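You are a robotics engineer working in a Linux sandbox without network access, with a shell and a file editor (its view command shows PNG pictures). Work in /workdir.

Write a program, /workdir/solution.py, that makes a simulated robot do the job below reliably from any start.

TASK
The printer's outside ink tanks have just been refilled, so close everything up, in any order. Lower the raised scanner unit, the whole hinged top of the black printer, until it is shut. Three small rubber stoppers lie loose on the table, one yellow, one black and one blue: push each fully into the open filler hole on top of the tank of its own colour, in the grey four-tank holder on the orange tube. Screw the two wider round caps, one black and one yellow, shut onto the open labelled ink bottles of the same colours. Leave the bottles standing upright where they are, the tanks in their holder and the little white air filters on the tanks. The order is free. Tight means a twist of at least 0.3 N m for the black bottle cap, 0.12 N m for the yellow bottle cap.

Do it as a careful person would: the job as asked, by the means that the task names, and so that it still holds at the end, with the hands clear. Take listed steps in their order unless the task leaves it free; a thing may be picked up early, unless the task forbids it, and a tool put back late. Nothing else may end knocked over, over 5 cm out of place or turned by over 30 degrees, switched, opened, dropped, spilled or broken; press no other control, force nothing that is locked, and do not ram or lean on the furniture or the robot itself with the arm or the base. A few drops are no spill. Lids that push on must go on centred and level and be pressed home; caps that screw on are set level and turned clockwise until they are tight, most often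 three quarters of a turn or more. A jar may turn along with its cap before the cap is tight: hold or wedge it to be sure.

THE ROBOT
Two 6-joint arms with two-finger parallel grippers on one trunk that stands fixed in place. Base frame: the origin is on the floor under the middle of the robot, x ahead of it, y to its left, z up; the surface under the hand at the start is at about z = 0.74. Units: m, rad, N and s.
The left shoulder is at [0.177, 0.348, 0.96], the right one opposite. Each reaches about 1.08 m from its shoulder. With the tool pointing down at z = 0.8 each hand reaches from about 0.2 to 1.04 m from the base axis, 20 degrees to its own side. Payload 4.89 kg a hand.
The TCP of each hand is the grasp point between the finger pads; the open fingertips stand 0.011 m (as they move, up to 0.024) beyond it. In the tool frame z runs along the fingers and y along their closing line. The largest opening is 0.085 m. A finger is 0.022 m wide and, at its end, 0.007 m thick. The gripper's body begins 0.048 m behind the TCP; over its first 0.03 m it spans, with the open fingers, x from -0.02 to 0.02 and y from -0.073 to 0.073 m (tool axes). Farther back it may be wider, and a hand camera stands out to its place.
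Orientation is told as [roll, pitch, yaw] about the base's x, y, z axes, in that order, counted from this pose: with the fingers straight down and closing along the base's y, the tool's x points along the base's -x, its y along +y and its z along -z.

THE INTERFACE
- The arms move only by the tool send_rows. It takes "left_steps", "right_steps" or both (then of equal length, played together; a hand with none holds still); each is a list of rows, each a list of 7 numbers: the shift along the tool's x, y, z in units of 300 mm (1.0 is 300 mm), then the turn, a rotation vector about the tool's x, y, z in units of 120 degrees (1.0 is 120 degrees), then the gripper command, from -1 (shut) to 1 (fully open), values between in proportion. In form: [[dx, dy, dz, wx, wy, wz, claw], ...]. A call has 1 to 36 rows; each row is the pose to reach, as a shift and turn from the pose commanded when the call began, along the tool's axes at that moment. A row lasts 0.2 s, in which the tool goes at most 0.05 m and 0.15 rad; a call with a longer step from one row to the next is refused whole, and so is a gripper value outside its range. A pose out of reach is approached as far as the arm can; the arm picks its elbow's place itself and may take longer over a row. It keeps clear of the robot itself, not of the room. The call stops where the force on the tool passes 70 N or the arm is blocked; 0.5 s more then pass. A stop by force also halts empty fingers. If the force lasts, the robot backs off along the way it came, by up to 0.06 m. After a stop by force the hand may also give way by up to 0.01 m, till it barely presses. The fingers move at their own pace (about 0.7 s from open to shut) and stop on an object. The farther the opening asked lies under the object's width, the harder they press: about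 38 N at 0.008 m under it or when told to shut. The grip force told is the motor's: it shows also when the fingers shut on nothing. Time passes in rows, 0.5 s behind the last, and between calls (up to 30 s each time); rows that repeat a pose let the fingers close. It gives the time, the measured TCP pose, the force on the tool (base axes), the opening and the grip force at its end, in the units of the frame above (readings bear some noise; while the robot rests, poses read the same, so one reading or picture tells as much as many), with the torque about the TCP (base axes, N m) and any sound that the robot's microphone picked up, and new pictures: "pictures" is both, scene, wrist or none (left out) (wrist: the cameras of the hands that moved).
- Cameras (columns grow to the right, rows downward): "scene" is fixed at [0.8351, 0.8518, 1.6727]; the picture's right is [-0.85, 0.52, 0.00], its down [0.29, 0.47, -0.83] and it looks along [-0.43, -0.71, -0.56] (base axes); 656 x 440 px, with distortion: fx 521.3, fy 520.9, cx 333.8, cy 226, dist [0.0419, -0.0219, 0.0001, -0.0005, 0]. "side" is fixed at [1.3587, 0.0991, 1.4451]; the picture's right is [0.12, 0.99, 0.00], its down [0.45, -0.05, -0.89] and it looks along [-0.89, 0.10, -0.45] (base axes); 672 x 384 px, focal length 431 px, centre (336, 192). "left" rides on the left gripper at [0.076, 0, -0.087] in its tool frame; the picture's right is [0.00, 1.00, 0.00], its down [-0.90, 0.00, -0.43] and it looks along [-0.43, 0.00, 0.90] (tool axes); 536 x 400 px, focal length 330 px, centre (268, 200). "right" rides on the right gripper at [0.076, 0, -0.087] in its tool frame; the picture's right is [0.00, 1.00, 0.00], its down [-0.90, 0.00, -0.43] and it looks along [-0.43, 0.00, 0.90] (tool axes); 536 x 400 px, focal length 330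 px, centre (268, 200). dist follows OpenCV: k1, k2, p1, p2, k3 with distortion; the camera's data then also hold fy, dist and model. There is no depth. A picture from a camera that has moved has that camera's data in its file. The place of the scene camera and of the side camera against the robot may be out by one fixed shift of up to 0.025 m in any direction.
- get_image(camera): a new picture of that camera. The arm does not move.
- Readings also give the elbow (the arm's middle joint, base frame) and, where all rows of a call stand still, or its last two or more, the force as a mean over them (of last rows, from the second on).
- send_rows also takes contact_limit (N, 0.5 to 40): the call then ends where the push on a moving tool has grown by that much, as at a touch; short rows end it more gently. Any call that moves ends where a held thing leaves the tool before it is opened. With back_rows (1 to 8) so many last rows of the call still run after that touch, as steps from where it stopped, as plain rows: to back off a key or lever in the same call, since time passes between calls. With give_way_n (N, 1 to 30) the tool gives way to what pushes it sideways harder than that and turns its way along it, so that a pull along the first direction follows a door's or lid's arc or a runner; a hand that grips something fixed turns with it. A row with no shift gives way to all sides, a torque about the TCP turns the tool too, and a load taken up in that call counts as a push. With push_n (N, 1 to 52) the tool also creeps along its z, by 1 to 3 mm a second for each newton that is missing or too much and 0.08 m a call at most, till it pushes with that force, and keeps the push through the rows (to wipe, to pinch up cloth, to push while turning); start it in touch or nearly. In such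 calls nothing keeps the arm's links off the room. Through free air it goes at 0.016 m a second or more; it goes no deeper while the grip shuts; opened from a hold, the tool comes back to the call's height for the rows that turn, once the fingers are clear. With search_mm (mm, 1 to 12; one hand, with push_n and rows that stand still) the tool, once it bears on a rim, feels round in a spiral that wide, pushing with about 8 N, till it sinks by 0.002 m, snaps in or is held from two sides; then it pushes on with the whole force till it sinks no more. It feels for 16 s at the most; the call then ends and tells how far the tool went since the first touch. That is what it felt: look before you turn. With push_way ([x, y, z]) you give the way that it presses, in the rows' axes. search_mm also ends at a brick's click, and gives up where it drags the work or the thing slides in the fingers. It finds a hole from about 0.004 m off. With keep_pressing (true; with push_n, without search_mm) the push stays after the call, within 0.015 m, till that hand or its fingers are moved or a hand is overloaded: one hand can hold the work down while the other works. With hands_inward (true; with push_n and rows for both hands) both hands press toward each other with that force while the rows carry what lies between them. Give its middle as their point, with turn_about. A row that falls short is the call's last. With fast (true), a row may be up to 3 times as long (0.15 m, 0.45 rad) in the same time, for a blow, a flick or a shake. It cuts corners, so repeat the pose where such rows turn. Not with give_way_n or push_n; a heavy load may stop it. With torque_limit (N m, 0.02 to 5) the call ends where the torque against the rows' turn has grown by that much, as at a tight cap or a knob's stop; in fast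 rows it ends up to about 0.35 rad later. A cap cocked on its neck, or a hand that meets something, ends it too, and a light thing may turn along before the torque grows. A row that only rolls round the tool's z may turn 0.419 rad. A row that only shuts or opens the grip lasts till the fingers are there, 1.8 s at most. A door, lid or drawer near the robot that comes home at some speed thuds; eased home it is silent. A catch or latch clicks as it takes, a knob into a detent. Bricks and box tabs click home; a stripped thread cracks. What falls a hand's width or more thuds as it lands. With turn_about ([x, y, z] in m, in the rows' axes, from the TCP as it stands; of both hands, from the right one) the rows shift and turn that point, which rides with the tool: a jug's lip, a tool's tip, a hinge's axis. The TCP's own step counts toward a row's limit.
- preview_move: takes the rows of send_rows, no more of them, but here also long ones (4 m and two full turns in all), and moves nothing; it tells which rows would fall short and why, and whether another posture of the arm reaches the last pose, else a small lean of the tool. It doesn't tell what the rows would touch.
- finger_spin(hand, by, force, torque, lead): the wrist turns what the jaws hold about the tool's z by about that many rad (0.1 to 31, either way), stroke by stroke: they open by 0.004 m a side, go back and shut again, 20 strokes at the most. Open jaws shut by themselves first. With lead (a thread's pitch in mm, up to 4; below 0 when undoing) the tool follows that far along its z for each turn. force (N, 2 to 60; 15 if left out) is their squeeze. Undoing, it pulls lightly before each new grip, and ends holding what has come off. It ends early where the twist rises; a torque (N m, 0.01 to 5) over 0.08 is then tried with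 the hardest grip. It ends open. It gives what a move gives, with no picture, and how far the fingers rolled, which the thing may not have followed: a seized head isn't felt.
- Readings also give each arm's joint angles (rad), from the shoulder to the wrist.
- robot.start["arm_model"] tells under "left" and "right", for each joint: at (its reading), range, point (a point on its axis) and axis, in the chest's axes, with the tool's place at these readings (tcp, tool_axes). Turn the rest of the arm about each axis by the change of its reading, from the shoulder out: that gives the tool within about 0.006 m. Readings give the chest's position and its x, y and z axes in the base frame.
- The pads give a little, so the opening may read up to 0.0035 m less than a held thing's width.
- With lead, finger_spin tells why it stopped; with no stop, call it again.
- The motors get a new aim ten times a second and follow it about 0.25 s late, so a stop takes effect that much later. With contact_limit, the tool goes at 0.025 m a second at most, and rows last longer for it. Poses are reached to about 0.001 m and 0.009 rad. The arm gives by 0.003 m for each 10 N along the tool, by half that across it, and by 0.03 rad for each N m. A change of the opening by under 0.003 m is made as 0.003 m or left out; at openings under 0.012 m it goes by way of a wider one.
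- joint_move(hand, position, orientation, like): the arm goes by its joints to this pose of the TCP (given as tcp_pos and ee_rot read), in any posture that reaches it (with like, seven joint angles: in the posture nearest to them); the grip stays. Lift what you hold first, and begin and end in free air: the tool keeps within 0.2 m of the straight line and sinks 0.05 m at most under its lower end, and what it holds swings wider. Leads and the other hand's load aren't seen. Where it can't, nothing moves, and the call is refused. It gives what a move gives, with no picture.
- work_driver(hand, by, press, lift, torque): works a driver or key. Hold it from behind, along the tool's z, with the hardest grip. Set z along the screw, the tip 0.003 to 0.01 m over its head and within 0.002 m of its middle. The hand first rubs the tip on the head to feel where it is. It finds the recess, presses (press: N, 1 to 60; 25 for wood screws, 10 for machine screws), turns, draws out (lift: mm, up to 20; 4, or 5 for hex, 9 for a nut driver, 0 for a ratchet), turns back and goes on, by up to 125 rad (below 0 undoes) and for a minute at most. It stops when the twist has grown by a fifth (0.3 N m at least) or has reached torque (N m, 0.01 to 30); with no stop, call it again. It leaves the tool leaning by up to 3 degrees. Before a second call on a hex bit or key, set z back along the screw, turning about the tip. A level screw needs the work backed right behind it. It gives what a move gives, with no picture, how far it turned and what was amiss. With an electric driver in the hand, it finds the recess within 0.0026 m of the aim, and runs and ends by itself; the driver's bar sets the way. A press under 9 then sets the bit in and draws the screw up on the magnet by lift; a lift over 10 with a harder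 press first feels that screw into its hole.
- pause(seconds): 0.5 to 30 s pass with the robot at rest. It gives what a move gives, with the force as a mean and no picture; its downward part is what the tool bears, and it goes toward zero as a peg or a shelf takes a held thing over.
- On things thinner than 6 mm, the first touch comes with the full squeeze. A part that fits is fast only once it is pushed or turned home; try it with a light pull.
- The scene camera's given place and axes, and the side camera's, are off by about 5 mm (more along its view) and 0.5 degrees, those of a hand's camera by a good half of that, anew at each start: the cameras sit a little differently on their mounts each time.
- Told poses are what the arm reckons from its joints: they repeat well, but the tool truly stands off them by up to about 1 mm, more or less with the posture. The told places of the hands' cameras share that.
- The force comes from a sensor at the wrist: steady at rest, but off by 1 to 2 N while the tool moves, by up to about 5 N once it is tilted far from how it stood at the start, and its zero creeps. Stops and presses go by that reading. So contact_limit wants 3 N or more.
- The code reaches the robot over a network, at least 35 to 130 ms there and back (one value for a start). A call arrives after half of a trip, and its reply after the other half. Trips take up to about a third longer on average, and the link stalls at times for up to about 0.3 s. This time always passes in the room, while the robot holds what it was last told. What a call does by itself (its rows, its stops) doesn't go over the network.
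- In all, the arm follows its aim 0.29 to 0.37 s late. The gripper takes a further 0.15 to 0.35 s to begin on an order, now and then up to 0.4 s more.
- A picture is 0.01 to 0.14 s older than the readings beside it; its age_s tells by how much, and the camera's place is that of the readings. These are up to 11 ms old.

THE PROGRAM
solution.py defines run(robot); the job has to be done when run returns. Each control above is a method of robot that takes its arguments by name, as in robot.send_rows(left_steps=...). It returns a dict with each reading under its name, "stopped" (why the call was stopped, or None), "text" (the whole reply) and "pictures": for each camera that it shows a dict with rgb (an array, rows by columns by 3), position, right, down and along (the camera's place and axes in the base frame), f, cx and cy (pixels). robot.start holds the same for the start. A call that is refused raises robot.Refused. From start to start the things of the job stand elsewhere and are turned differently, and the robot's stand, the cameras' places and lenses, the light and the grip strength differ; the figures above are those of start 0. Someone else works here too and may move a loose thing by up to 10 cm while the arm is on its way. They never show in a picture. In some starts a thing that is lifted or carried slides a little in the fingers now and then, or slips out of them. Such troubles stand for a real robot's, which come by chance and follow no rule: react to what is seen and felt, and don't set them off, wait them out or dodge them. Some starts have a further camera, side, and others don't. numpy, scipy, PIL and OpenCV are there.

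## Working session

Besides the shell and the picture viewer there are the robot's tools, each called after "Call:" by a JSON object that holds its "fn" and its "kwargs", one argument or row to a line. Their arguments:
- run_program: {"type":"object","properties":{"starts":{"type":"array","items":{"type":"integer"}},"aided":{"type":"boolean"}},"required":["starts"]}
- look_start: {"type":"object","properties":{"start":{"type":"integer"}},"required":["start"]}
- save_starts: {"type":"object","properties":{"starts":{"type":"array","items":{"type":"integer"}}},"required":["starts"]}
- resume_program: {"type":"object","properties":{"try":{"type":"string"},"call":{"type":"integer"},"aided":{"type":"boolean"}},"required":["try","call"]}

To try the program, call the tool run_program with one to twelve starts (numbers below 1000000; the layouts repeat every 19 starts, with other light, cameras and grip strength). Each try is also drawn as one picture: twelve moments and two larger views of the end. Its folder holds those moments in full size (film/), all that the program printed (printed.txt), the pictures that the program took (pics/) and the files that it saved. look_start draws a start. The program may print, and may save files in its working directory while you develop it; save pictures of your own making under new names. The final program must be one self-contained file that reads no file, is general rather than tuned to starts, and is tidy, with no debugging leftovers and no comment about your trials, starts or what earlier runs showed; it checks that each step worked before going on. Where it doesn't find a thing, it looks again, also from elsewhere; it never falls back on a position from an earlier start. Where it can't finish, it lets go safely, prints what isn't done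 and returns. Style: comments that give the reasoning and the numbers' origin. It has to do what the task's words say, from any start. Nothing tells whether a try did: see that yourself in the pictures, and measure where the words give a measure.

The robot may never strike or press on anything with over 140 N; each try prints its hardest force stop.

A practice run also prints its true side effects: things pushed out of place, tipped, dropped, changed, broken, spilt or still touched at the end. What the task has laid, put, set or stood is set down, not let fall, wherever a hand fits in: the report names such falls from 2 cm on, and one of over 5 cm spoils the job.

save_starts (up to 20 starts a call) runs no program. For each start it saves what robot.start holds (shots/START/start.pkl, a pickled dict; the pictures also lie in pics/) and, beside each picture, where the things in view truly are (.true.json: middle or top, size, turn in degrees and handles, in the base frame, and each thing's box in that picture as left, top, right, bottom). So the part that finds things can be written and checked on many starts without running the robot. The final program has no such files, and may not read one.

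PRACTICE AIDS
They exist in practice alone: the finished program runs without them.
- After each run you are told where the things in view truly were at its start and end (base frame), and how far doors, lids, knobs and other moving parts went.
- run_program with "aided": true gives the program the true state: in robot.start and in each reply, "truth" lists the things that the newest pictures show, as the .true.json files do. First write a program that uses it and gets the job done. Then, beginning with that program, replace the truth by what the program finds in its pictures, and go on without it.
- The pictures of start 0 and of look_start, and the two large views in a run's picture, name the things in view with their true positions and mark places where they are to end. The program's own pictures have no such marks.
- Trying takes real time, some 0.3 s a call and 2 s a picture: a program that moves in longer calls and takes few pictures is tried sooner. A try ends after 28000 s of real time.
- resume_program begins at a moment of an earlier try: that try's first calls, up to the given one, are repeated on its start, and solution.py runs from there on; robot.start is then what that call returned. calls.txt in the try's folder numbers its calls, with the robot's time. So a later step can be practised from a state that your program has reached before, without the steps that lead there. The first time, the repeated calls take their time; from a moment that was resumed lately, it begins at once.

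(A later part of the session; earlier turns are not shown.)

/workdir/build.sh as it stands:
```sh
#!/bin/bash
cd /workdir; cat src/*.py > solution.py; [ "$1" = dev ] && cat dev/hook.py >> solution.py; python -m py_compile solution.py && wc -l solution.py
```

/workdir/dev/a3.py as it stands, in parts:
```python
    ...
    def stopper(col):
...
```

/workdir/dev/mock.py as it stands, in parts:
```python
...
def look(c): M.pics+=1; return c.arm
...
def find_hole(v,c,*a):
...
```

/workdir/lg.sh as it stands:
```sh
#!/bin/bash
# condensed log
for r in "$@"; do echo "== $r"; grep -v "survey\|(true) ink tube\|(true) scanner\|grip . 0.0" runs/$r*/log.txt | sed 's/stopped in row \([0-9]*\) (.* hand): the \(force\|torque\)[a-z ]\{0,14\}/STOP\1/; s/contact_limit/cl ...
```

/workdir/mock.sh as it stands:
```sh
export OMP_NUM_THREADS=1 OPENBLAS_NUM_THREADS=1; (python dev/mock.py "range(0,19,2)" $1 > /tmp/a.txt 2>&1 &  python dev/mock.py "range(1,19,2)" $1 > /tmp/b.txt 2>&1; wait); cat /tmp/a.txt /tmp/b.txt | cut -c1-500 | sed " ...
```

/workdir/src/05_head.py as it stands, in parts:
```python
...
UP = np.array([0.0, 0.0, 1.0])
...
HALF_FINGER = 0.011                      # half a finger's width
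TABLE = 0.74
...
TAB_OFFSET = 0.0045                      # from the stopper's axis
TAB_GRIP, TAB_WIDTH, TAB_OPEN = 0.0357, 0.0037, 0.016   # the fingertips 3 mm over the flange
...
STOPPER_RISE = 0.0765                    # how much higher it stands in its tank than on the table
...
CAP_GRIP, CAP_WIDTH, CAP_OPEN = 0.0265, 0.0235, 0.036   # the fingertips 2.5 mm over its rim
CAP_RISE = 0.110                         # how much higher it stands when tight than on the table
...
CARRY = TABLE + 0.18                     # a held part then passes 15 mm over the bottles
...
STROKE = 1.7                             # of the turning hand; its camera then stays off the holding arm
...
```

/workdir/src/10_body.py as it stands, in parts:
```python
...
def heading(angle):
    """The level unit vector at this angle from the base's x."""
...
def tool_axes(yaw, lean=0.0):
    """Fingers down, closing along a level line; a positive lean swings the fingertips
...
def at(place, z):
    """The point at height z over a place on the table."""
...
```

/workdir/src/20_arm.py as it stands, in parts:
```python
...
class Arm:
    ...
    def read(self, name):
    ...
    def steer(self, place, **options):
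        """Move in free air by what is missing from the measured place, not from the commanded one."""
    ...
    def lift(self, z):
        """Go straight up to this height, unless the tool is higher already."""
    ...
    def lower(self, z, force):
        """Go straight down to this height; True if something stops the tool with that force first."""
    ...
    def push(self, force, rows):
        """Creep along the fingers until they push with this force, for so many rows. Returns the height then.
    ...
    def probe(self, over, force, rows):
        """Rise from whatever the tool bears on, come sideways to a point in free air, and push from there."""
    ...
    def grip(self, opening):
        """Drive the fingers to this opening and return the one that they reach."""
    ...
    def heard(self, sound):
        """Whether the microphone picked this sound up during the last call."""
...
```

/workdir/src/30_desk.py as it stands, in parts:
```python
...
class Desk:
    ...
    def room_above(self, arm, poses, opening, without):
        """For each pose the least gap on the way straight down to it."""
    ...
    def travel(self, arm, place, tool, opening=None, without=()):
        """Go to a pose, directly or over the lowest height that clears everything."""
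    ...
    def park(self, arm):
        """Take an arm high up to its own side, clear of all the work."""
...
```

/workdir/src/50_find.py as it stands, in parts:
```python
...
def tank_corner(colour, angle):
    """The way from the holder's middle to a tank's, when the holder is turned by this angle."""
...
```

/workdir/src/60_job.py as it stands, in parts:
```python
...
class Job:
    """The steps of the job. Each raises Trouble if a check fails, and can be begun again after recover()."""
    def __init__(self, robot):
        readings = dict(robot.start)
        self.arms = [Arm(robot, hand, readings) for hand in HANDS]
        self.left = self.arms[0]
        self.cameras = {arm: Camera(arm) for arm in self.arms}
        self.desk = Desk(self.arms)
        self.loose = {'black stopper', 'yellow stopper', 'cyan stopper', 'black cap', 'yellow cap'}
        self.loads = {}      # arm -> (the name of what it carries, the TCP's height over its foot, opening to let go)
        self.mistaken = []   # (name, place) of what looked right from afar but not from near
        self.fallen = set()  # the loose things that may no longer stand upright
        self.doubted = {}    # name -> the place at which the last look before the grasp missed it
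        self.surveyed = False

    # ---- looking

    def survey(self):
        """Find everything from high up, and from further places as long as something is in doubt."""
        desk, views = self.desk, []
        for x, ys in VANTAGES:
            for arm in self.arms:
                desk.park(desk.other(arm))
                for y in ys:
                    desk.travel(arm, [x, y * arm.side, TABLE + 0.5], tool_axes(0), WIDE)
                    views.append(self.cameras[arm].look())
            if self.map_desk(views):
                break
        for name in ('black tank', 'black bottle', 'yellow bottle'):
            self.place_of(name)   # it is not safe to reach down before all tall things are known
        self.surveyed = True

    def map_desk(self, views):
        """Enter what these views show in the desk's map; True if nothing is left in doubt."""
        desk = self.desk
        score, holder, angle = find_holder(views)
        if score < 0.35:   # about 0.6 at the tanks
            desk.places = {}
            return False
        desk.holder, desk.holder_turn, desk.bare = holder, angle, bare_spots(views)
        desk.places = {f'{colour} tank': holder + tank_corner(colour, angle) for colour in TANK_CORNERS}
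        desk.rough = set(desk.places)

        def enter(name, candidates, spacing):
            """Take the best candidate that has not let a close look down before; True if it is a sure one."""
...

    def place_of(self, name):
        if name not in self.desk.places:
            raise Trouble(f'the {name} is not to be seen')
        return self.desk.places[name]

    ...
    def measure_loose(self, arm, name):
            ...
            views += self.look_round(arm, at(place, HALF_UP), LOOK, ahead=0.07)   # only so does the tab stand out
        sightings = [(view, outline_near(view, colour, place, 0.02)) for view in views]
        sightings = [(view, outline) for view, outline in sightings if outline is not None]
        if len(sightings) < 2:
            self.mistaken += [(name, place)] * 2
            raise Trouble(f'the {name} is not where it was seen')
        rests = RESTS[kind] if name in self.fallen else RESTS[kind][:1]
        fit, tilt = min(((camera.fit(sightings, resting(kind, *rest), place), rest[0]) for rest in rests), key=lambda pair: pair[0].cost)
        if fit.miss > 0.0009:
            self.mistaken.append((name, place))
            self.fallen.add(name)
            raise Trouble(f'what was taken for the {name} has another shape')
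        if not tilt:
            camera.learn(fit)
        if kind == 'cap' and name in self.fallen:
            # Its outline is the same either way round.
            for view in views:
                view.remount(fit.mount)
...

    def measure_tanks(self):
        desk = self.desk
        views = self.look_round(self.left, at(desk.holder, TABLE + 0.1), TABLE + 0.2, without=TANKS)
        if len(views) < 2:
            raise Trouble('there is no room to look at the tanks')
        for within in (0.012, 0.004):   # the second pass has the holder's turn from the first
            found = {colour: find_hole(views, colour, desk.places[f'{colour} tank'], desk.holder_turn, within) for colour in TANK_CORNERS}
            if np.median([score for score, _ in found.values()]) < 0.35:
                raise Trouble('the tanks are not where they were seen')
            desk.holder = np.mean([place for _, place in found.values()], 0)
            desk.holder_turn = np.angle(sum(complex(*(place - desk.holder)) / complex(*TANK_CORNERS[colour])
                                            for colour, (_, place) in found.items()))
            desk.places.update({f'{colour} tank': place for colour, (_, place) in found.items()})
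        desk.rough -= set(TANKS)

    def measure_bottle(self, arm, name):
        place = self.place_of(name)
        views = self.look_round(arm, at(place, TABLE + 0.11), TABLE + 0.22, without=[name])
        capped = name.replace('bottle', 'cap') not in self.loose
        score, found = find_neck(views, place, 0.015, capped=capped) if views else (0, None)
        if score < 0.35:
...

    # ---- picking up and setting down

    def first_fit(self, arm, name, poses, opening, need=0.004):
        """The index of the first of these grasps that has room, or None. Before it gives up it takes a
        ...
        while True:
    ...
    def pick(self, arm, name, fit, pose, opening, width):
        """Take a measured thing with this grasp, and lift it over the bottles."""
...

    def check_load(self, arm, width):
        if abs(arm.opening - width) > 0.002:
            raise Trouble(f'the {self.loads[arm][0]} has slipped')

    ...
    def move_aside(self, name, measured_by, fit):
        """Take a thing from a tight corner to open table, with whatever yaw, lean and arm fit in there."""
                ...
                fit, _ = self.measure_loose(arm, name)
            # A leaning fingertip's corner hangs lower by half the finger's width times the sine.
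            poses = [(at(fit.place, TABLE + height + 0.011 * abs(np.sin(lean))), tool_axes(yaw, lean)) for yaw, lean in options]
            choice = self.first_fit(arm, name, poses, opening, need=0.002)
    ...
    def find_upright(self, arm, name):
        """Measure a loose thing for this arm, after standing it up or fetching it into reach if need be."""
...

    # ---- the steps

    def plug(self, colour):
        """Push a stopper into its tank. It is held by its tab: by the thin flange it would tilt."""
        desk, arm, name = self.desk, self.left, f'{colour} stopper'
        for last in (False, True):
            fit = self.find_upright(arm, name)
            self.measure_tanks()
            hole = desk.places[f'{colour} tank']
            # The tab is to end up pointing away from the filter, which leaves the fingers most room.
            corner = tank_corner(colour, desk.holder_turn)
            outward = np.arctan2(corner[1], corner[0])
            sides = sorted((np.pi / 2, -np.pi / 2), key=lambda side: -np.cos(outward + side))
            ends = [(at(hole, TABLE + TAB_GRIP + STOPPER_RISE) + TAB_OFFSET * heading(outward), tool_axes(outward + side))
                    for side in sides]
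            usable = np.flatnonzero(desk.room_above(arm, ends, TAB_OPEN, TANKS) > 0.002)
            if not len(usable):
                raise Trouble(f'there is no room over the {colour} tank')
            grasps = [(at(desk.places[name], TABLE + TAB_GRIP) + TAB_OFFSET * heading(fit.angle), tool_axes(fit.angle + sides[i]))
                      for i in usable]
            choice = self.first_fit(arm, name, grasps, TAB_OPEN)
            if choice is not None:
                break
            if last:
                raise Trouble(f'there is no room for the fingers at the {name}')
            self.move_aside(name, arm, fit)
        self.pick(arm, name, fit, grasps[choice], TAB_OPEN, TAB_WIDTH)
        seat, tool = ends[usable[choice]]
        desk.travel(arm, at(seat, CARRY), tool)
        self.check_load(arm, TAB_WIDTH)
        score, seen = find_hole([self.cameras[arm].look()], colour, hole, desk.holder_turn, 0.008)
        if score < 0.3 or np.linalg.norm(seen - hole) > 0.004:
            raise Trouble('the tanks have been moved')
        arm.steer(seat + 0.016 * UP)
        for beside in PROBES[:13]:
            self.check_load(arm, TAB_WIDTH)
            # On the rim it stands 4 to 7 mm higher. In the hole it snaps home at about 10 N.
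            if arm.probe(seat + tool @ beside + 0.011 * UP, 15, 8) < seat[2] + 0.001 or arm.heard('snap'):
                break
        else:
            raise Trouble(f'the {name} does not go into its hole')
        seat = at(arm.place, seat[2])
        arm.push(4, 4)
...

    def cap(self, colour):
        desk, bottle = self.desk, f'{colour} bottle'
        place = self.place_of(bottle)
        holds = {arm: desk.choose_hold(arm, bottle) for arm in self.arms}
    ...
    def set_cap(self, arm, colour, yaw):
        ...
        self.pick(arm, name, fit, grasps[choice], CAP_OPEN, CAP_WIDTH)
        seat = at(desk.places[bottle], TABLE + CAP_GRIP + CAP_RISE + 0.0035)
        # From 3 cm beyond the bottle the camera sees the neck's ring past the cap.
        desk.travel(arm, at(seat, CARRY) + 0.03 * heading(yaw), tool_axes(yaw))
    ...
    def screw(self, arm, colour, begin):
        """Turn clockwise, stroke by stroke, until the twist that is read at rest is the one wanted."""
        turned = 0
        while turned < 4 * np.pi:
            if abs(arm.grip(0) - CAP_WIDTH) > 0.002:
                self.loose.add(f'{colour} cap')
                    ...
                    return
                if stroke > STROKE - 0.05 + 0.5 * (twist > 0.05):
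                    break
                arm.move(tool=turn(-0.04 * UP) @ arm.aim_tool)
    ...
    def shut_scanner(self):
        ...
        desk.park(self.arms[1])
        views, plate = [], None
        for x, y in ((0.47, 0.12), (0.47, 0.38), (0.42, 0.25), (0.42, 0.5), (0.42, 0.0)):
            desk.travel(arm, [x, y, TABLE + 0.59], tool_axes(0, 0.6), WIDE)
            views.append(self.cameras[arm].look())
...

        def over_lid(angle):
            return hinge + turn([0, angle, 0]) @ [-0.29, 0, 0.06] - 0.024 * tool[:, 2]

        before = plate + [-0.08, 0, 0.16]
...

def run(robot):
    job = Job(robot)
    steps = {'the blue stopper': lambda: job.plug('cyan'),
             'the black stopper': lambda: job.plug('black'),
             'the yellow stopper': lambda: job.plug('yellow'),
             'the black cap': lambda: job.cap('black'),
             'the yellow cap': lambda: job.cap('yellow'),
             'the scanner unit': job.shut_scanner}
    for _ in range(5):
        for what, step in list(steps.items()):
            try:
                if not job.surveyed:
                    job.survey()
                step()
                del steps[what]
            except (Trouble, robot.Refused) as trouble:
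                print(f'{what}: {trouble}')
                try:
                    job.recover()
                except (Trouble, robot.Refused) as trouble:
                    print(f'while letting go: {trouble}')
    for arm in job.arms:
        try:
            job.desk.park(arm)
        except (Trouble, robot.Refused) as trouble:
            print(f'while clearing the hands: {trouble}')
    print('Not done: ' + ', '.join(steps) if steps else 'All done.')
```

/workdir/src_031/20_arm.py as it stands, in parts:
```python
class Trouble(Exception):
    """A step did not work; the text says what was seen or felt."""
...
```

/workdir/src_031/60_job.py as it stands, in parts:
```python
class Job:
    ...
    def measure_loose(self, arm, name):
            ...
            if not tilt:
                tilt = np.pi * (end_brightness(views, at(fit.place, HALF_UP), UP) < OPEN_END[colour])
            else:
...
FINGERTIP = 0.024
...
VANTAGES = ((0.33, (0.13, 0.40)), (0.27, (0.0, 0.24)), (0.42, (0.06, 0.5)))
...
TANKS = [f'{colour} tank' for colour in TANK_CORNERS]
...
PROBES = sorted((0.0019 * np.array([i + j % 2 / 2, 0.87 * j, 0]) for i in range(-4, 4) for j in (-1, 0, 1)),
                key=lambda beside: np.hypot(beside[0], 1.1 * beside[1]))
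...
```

```bash
cd /workdir && ./lg.sh 023_start25 | tail -75 | cut -c1-160
```

```text
 397.2 #241 r {'tl': 0.06} [ 0.5567 -0.3766 0.8731] yaw -0.05 F [-0.4 0.3 0.3] Tz -0.12 op 0.0232 STOP17
 398.8 #242 yaw -0.04 Tz -0.11 [-0.4 0.3 0. ]
 401.3 #244 yaw -0.07 Tz 0.12 [-0.1 -0.1 0.2]
 403.8 #246 yaw -0.11 Tz 0.18 [-0.2 0. 0.1]
 406.3 #248 yaw -0.15 Tz 0.23 [ 0.2 -0.2 -0.1]
 408.8 #250 yaw -0.19 Tz 0.26 [-0.5 0. 0.3]
 411.3 #252 yaw -0.23 Tz 0.32 [-0.2 -1.1 0.1]
 413.8 #254 yaw -0.27 Tz 0.38 [ 0.1 -0.7 0.4]
 416.3 #256 yaw -0.31 Tz 0.41 [-0.3 -0.4 -0.2]
 418.8 #258 yaw -0.35 Tz 0.45 [ 0.1 -0.3 -0.4]
 432.2 #264 CAP yellow
 445.4 #272 fit 3 miss 0.26 shift [0.1, -0.6]
 445.4 #272 measured left yellow cap [0.3602, 0.1006] err [0.2, 0.6] tab -0 mount [2.1, 0.6, -2.8, -0.7, 1.4, 1.9]
 452.0 #278 neck 3 0.73 [0.9, -0.2]
 452.0 #278 bottle left yellow bottle [0.3329, -0.0462] err [-0.1, 0.8]
 452.0 #278 PICK left yellow cap
 458.7 #281 fit 1 miss 0.60 shift [0.2, 0.2]
 461.6 #283 l {'cl': 7} [0.361 0.1007 0.766 ] yaw -0.00 F [0.3 0.4 0.6] Tz 0.0 op 0.0365 
 463.0 #284 grip l 0 -> 0.0237 [0.361 0.1007 0.7661] [0.2 0.6 0.9]
 466.9 #287 (true) yellow bottle cap [0.353, -0.025, 0.901] tilt 0 [0.893, 0.909]
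 466.9 #287 in hand yellow cap [0.4, -0.2, 18.2] tilt 0
 466.9 #287 neck 1 0.81 [-0.3, 0.4]
 471.4 #291 l {'cl': 5} [ 0.3301 -0.0443 0.8891] yaw 0.85 F [0.7 0.4 2.1] Tz -0.01 op 0.0237 STOP1
 474.9 #294 l {'cl': 5} [ 0.3333 -0.0461 0.8797] yaw 0.85 F [-0.2 1. 2.3] Tz -0.01 op 0.0237 STOP1
 477.2 #296 TIGHTEN left yellow
 489.1 #299 r {'cl': 8} [ 0.3332 -0.0522 0.8048] yaw 1.75 F [0.3 2.7 0.6] Tz 0.17 op 0.0704 
 492.4 #301 grip r 0 -> 0.0403 [ 0.3333 -0.0517 0.8049] [0.1 2.9 0.2]
 498.4 #303 l {'cl': 8} [ 0.3332 -0.0459 0.8763] yaw 0.85 F [ 0.1 0.4 -0.2] Tz 0.0 op 0.0365 
 499.9 #304 grip l 0 -> 0.0237 [ 0.333 -0.0458 0.8761] [-0.7 0.7 0.4]
 501.5 #305 yaw 0.85 Tz 0.00 [-0.5 0.5 0.3]
 509.4 #306 l {'tl': 0.06, 'push_n': 6} [ 0.3333 -0.0468 0.8751] yaw -0.85 F [-2.5 -1.2 4.5] Tz 0.03 op 0.0237 
 511.0 #307 yaw -0.85 Tz 0.03 [-2.5 -1.2 4.6]
 515.8 #310 grip l 0 -> 0.0232 [ 0.3333 -0.0459 0.8726] [-2.1 0.6 0.2]
 517.4 #311 yaw 0.85 Tz 0.00 [-2.3 0.6 0.3]
 526.6 #312 l {'tl': 0.06} [ 0.3334 -0.0466 0.872 ] yaw -0.85 F [-0.5 -1.4 0.9] Tz 0.02 op 0.0232 
 528.1 #313 yaw -0.85 Tz 0.01 [-1. -2.4 0.9]
 534.3 #316 grip l 0 -> 0.0232 [ 0.3332 -0.0461 0.8731] [-1.3 1.3 0.3]
 535.9 #317 yaw 0.85 Tz -0.02 [-1.6 1. 0. ]
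 541.5 #318 l {'tl': 0.06} [ 0.3332 -0.0465 0.8723] yaw -0.08 F [0.4 0.3 0.1] Tz -0.09 op 0.0232 STOP17
 543.0 #319 yaw -0.08 Tz -0.09 [ 0.1 0.8 -0.2]
 545.5 #321 yaw -0.11 Tz 0.08 [-0.4 0.2 0.8]
 548.0 #323 yaw -0.15 Tz 0.10 [ 0.2 -0.3 0. ]
 550.5 #325 yaw -0.20 Tz 0.12 [ 0.1 -0.3 0.4]
 553.0 #327 yaw -0.23 Tz 0.14 [-0.6 0.1 0.3]
 555.5 #329 yaw -0.27 Tz 0.15 [-0.2 -0.1 0.5]
 558.0 #331 yaw -0.31 Tz 0.18 [-0.4 0. 0.6]
 560.5 #333 yaw -0.35 Tz 0.20 [ 0.8 -0.3 -0.2]
 574.5 #339 SHUT_SCANNER
 577.2 #341 plate None
 579.5 #343 plate [0.8652 0.1956 1.0875]
 593.5 #346 l {'cl': 12} [0.8169 0.1986 0.9652] yaw 0.01 F [ 1.6 -0.1 2.3] Tz -0.01 op 0.0 STOP30eard: thud
 598.7 #349 PLUG black
 598.7 #349 TROUBLE the black stopper is not to be seen
 598.7 #349 RECOVER
 600.9 #351 (true) yellow bottle cap [0.332, -0.046, 0.859] tilt 0 [0.851, 0.867]
 610.5 #358 (true) black bottle cap [0.555, -0.376, 0.859] tilt 0 [0.851, 0.867]
 610.5 #358 doubt 4 ['black bottle', 'black stopper', 'black tank', 'cyan tank', 'magenta tank', 'yellow bottle', 'yellow tank']
 627.5 #368 doubt 8 ['black bottle', 'black stopper', 'black tank', 'cyan tank', 'magenta tank', 'yellow bottle', 'yellow tank']
 646.3 #378 doubt 12 ['black bottle', 'black stopper', 'black tank', 'cyan tank', 'magenta tank', 'yellow bottle', 'yellow tank']
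 646.3 #378 PLUG black
 651.5 #379 TROUBLE the black stopper is not where it was seen
 651.5 #379 RECOVER
 663.9 #388 doubt 4 ['black bottle', 'black tank', 'cyan tank', 'magenta tank', 'yellow bottle', 'yellow tank']
 680.8 #398 doubt 8 ['black bottle', 'black tank', 'cyan tank', 'magenta tank', 'yellow bottle', 'yellow tank']
 699.6 #408 doubt 12 ['black bottle', 'black tank', 'cyan tank', 'magenta tank', 'yellow bottle', 'yellow tank']
 699.6 #408 PLUG black
 704.9 #409 TROUBLE the black stopper is not to be seen
 704.9 #409 RECOVER
 717.3 #418 doubt 4 ['black bottle', 'black tank', 'cyan tank', 'magenta tank', 'yellow bottle', 'yellow tank']
 734.3 #428 doubt 8 ['black bottle', 'black tank', 'cyan tank', 'magenta tank', 'yellow bottle', 'yellow tank']
 753.1 #438 doubt 12 ['black bottle', 'black tank', 'cyan tank', 'magenta tank', 'yellow bottle', 'yellow tank']
 753.1 #438 PLUG black
 758.4 #439 TROUBLE the black stopper is not to be seen
 758.4 #439 RECOVER
 758.4 #439 end; real 1328 s, cpu 48 s, 107 pictures
```

```bash
cd /workdir && ls runs | tr '\n' ' '; grep -h "TROUBLE" runs/0[12][0-9]*/log.txt | sed 's/.*TROUBLE//' | cut -c1-70 | sort | uniq -c | sort -rn | head -40; grep -l "no longer\|been moved" runs/*/log.txt; grep -h -i "someone\|moved" runs/*/printed.txt runs/*/calls.txt 2>/dev/null | head
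```

```text
002_start0 003_start0 004_start0 005_start0 006_start0 007_start0 008_start0 009_start0 010_start1 010_start12 010_start13 010_start16 010_start17 010_start18 010_start4 010_start6 010_start8 010_start9 011_start0 012_start0 013_start3 013_start5 014_start5 015_start5 016_start0 017_start0 018_start0 019_start0 020_start0 021_start19 021_start22 022_start19 023_start19 023_start20 023_start21 023_start23 023_start24 023_start25 024_start21 025_start21 026_start21 027_start23 028_start0 029_start12 030_start12 031_start12       8  what was taken for the black cap has another shape
      5  the black stopper is not where it was seen
      4  there is no room for the fingers at the black cap
      4  there is no place to put the yellow cap down
      4  the yellow cap does not go on its bottle
      4  the fingers did not get hold of the cyan stopper
      3  what was taken for the black stopper has another shape
      3  the yellow bottle is not where it was seen
      3  the black stopper is not to be seen
      3  the black stopper is not in its tank
      2  the yellow stopper is not where it was seen
      2  the left hand has no free way to [0.368 0.019 0.9  ]
      2  the left hand did not get to [0.383 0.112 0.817]: None
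      2  the left hand did not get to [ 0.458 -0.108  0.9  ]: None
      2  the cyan stopper is not to be seen
      2  the cyan stopper has slipped
      1  there is no room for the fingers at the black stopper
      1  the yellow stopper is not to be seen
      1  the yellow stopper is not in its tank
      1  the yellow cap is not where it was seen
      1  the left hand has no free way to [0.43 0.14 0.96]
      1  the left hand has no free way to [0.43  0.142 0.96 ]
      1  the left hand has no free way to [0.368 0.021 0.9  ]
      1  the left hand has no free way to [0.367 0.021 0.9  ]
      1  the left hand has no free way to [0.309 0.15  0.9  ]
      1  the left hand has no free way to [ 0.328 -0.052  0.9  ]
      1  the left hand has no free way to [ 0.328 -0.051  0.9  ]
      1  the left hand has no free way to [ 0.328 -0.05   0.9  ]
      1  the left hand has no free way to [ 0.328 -0.049  0.9  ]
      1  the left hand did not get to [ 0.458 -0.11   0.9  ]: None
      1  the left hand did not get to [ 0.458 -0.109  0.9  ]: None
      1  the left hand did not get to [ 0.28  -0.23   0.855]: None
      1  the cyan stopper is not in its tank
runs/030_start12/log.txt
MOVED black bottle [-0.004  0.002] at bc_r 177.9
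MOVED yellow stopper [-0.008  0.018] at bs_a0 16.4
MOVED black bottle [-0.006  0.006] at bc_r 167.9
```

```bash
cd /workdir && for f in runs/02[1-3]*/log.txt runs/028*/log.txt; do echo "== $f"; grep "(true)" $f | grep -v "ink tube\|scanner" | awk '{print}' | cut -c1-100 | grep "tilt 0 \[0.74, \|bottle \[" | head -4; done; grep -c . runs/010_start*/printed.txt; grep MOVED runs/*/printed.txt
```

```text
== runs/021_start19/log.txt
 374.9 #230    (true) yellow bottle cap [0.377, -0.01, 0.748] tilt 0 [0.74, 0.756]
 436.7 #271    (true) yellow bottle cap [0.369, 0.031, 0.748] tilt 0 [0.74, 0.756]
 499.8 #312    (true) yellow bottle cap [0.368, -0.01, 0.748] tilt 0 [0.74, 0.756]
== runs/021_start22/log.txt
== runs/023_start19/log.txt
== runs/023_start20/log.txt
 199.3 #135    (true) black bottle cap [0.401, 0.02, 0.748] tilt 0 [0.74, 0.756]
== runs/023_start21/log.txt
 211.6 #141    (true) yellow tank stopper [0.401, -0.09, 0.748] tilt 0 [0.74, 0.757]
== runs/023_start23/log.txt
 208.7 #136    (true) black bottle cap [0.33, -0.01, 0.748] tilt 0 [0.74, 0.756]
== runs/023_start24/log.txt
== runs/023_start25/log.txt
  78.9 #51    (true) cyan tank stopper [0.43, 0.031, 0.748] tilt 0 [0.74, 0.757]
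== runs/028_start0/log.txt
 216.1 #140    (true) yellow bottle cap [0.312, 0.01, 0.748] tilt 0 [0.74, 0.756]
 258.5 #168    (true) yellow bottle cap [0.322, 0.06, 0.748] tilt 0 [0.74, 0.756]
 301.4 #196    (true) yellow bottle cap [0.31, 0.01, 0.748] tilt 0 [0.74, 0.756]
 344.1 #224    (true) yellow bottle cap [0.321, 0.06, 0.748] tilt 0 [0.74, 0.756]
runs/010_start1/printed.txt:0
runs/010_start12/printed.txt:0
runs/010_start13/printed.txt:0
runs/010_start16/printed.txt:0
runs/010_start17/printed.txt:0
runs/010_start18/printed.txt:0
runs/010_start4/printed.txt:0
runs/010_start6/printed.txt:0
runs/010_start8/printed.txt:0
runs/010_start9/printed.txt:0
runs/013_start3/printed.txt:MOVED black bottle [-0.004  0.002] at bc_r 177.9
runs/013_start5/printed.txt:MOVED yellow stopper [-0.008  0.018] at bs_a0 16.4
runs/013_start5/printed.txt:MOVED black bottle [-0.006  0.006] at bc_r 167.9
```

```bash
cd /workdir && python - <<'E'
def sub(path, pairs):
    s=open(path).read()
    for a,b in pairs:
        assert s.count(a)==1,(path,a,s.count(a))
        s=s.replace(a,b)
    open(path,'w').write(s)
s=open('src/60_job.py').read()
a=s.index('    def plug(self, colour):'); b=s.index('    def cap(self, colour):')
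s=s[:a]+'''    def plug(self, colour):
        """Close a tank with its stopper."""
        if f'{colour} stopper' in self.loose:
            self.insert(colour)
        else:
            self.desk.park(self.arms[1])
            _, seat, tool = self.stopper_seats(colour)[0]
            self.desk.travel(self.left, at(seat, CARRY), tool, TAB_OPEN)
            self.left.steer(seat + 0.02 * UP)
            self.press_home(colour, seat)

    def stopper_seats(self, colour):
        """Measure the tanks, and list the poses in which the left hand holds this one's stopper seated:
        (the hand's yaw against the tab, place, tool axes)."""
        desk = self.desk
        self.measure_tanks()
        # The tab is to end up pointing away from the filter, which leaves the fingers most room.
        corner = tank_corner(colour, desk.holder_turn)
        outward = np.arctan2(corner[1], corner[0])
        seat = at(desk.places[f'{colour} tank'], TABLE + TAB_GRIP + STOPPER_RISE) + TAB_OFFSET * heading(outward)
        sides = sorted((np.pi / 2, -np.pi / 2), key=lambda side: -np.cos(outward + side))
        gaps = desk.room_above(self.left, [(seat, tool_axes(outward + side)) for side in sides], TAB_OPEN, TANKS)
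        if gaps.max() <= 0.002:
            raise Trouble(f'there is no room over the {colour} tank')
        return [(side, seat, tool_axes(outward + side)) for side, gap in zip(sides, gaps) if gap > 0.002]

    def insert(self, colour):
        """Fetch a stopper and push it into its tank. It is held by its tab: by the thin flange it would tilt."""
        desk, arm, name = self.desk, self.left, f'{colour} stopper'
        for last in (False, True):
            fit = self.find_upright(arm, name)
            seats = self.stopper_seats(colour)
            tab = at(fit.place, TABLE + TAB_GRIP) + TAB_OFFSET * heading(fit.angle)
            grasps = [(tab, tool_axes(fit.angle + side)) for side, _, _ in seats]
            choice = self.first_fit(arm, name, grasps, TAB_OPEN)
            if choice is not None:
                break
            if last:
                raise Trouble(f'there is no room for the fingers at the {name}')
            self.move_aside(name, arm, fit)
        self.pick(arm, name, fit, grasps[choice], TAB_OPEN, TAB_WIDTH)
        (_, seat, tool), hole = seats[choice], desk.places[f'{colour} tank']
        desk.travel(arm, at(seat, CARRY), tool)
        self.check_load(arm, TAB_WIDTH)
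        score, seen = find_hole([self.cameras[arm].look()], colour, hole, desk.holder_turn, 0.008)
        if score < 0.3 or np.linalg.norm(seen - hole) > 0.004:
            raise Trouble('the tanks have been moved')
        arm.steer(seat + 0.016 * UP)
        for beside in PROBES[:13]:
            self.check_load(arm, TAB_WIDTH)
            # On the rim it stands 4 to 7 mm higher. In the hole it snaps home at 10 to 13 N.
            if arm.probe(seat + tool @ beside + 0.011 * UP, 15, 8) < seat[2] + 0.001 or arm.heard('snap'):
                break
        else:
            raise Trouble(f'the {name} does not go into its hole')
        seat = at(arm.place, seat[2])
        arm.push(4, 4)   # eased, or the strained arm would dive at the filter when the fingers let go
        # The filter stands 4 mm behind one finger, so they open no more than it takes. They can stick at
        # a change of under 5 mm, though, and would then lift the tank out of its holder.
        for opening in (0.0098, 0.012, TAB_OPEN):
            if arm.grip(opening) > 0.007:
                break
        del self.loads[arm]
        self.loose.remove(name)
        arm.steer(seat + 0.02 * UP)
        self.press_home(colour, seat)

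    def press_home(self, colour, seat):
        """Press on the tab with shut fingertips, which also tells how high the stopper stands: on a seated
        one they stop 4.5 mm over the grasp's height, which is the length of tab that they held."""
        arm, name = self.left, f'{colour} stopper'
        arm.grip(0)
        arm.lower(seat[2] - 0.004, 25)
        height = arm.place[2] - seat[2]
        arm.lift(CARRY)
        if height < 0:
            self.loose.add(name)
            self.fallen.add(name)
            raise Trouble(f'the {name} is not in its tank')
        if height > 0.0065:
            raise Trouble(f'the {name} stands too high')

'''+s[b:]
a=s.index('def run(robot):')
s=s[:a]+'''def run(robot):
    job = Job(robot)
    # The stoppers lie between the caps, so they go first.
    steps = {'the blue stopper': lambda: job.plug('cyan'),
             'the black stopper': lambda: job.plug('black'),
             'the yellow stopper': lambda: job.plug('yellow'),
             'the black cap': lambda: job.cap('black'),
             'the yellow cap': lambda: job.cap('yellow'),
             'the scanner unit': job.shut_scanner}

    def attempt(what, *actions):
        """Whether these all went through. No error of any kind may leave a hand in the work."""
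        try:
            for action in actions:
                action()
        except Exception as trouble:
            print(f'{what}: {trouble}')
            return False
        return True

    for _ in range(5):
        for what, step in list(steps.items()):
            if attempt(what, job.survey, step):
                del steps[what]
            else:
                attempt('while letting go', job.recover)
    for arm in job.arms:
        attempt('while clearing the hands', lambda: job.desk.park(arm))
    print('Not done: ' + ', '.join(steps) if steps else 'All done.')
'''
open('src/60_job.py','w').write(s)
sub('src/60_job.py',[
('''        desk, views = self.desk, []
        for x, ys in VANTAGES:
''','''        if self.surveyed:
            return
        desk, views = self.desk, []
        for x, ys in VANTAGES:
'''),
('''        """Find everything from high up, and from further places as long as something is in doubt."""
''','''        """Unless the map is still good, find everything from high up, and from further places as long as
        something is in doubt."""
'''),
('''        self.surveyed = False

    # ---- looking''','''        self.surveyed = False

    # -- looking'''),
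('    # ---- picking up','    # -- picking up'),('    # ---- the steps','    # -- the steps'),
('''        if score < 0.35:   # about 0.6 at the tanks''','''        if score < 0.35:   # the inks' mean tint, about 0.6 at the tanks'''),
('''    def place_of(self, name):
''','''    def place_of(self, name):
        """Where the map has a thing."""
'''),
('''        if fit.miss > 0.0009:
''','''        if fit.miss > 0.0009:   # over a pixel
'''),
('''    def measure_tanks(self):
''','''    def measure_tanks(self):
        """Find the four filler holes from close by, with the hand that is to fill them."""
'''),
('''    def measure_bottle(self, arm, name):
''','''    def measure_bottle(self, arm, name):
        """Find a bottle's axis from close by."""
'''),
('''    def check_load(self, arm, width):
''','''    def check_load(self, arm, width):
        """The fingers close further once a thing has left them, and read otherwise if it has twisted."""
'''),
('''            # A leaning fingertip's corner hangs lower by half the finger's width times the sine.
            poses = [(at(fit.place, TABLE + height + 0.011 * abs(np.sin(lean))),''','''            # A leaning fingertip's corner hangs lower by half the finger's width times the sine.
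            poses = [(at(fit.place, TABLE + height + HALF_FINGER * abs(np.sin(lean))),'''),
('''    def cap(self, colour):
''','''    def cap(self, colour):
        """Close a bottle with its cap."""
'''),
('''        seat = at(desk.places[bottle], TABLE + CAP_GRIP + CAP_RISE + 0.0035)
''','''        seat = at(desk.places[bottle], TABLE + CAP_GRIP + CAP_RISE + 0.0035)   # on the thread's start
'''),
('''        turned = 0
        while turned < 4 * np.pi:
''','''        turned = 0
        while turned < 4 * np.pi:   # three quarters of a turn are to be expected
'''),
('''                if stroke > STROKE - 0.05 + 0.5 * (twist > 0.05):
''','''                if stroke > STROKE - 0.05 + 0.5 * (twist > 0.05):   # a cap that is seating is not let go
'''),
('''        def over_lid(angle):
''','''        def over_lid(angle):
            """The TCP when the fingertips touch the lid's top, 0.29 m from the hinge and 0.06 m over it."""
'''),
('''[-0.29, 0, 0.06] - 0.024 * tool''','''[-0.29, 0, 0.06] - FINGERTIP * tool'''),
('''        views, plate = [], None
''','''        views, plate = [], None
        # The name is sighted from two places in front of the printer, and from more if those fail.
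'''),
])
E
sed -i 's/end_brightness/end_evenness/' dev/mock.py; ./build.sh && bash mock.sh
```

```text
1417 solution.py
0: t 388 pics 49 cpu 3 ok []
2: t 426 pics 59 cpu 4 ok ['aside yellow stopper']
4: t 423 pics 56 cpu 4 ok ['aside black cap']
6: t 440 pics 59 cpu 4 ok ['aside cyan stopper']
8: t 493 pics 73 cpu 4 ok ['aside black stopper', 'aside yellow stopper', 'aside yellow cap']
10: t 388 pics 49 cpu 3 ok []
12: t 388 pics 49 cpu 3 ok []
14: t 394 pics 49 cpu 4 ok []
16: t 417 pics 59 cpu 5 ok ['aside yellow stopper']
18: t 424 pics 56 cpu 5 ok ['aside black cap']
1: t 428 pics 56 cpu 4 ok ['aside black cap']
3: t 385 pics 49 cpu 4 ok []
5: t 387 pics 49 cpu 4 ok []
7: t 386 pics 49 cpu 3 ok []
9: t 391 pics 49 cpu 3 ok []
11: t 387 pics 49 cpu 3 ok []
13: t 420 pics 59 cpu 3 ok ['aside yellow stopper']
15: t 393 pics 49 cpu 3 ok []
17: t 417 pics 56 cpu 5 ok ['aside yellow cap']
```

```bash
cd /workdir && ./build.sh dev
```

```text
1487 solution.py
```

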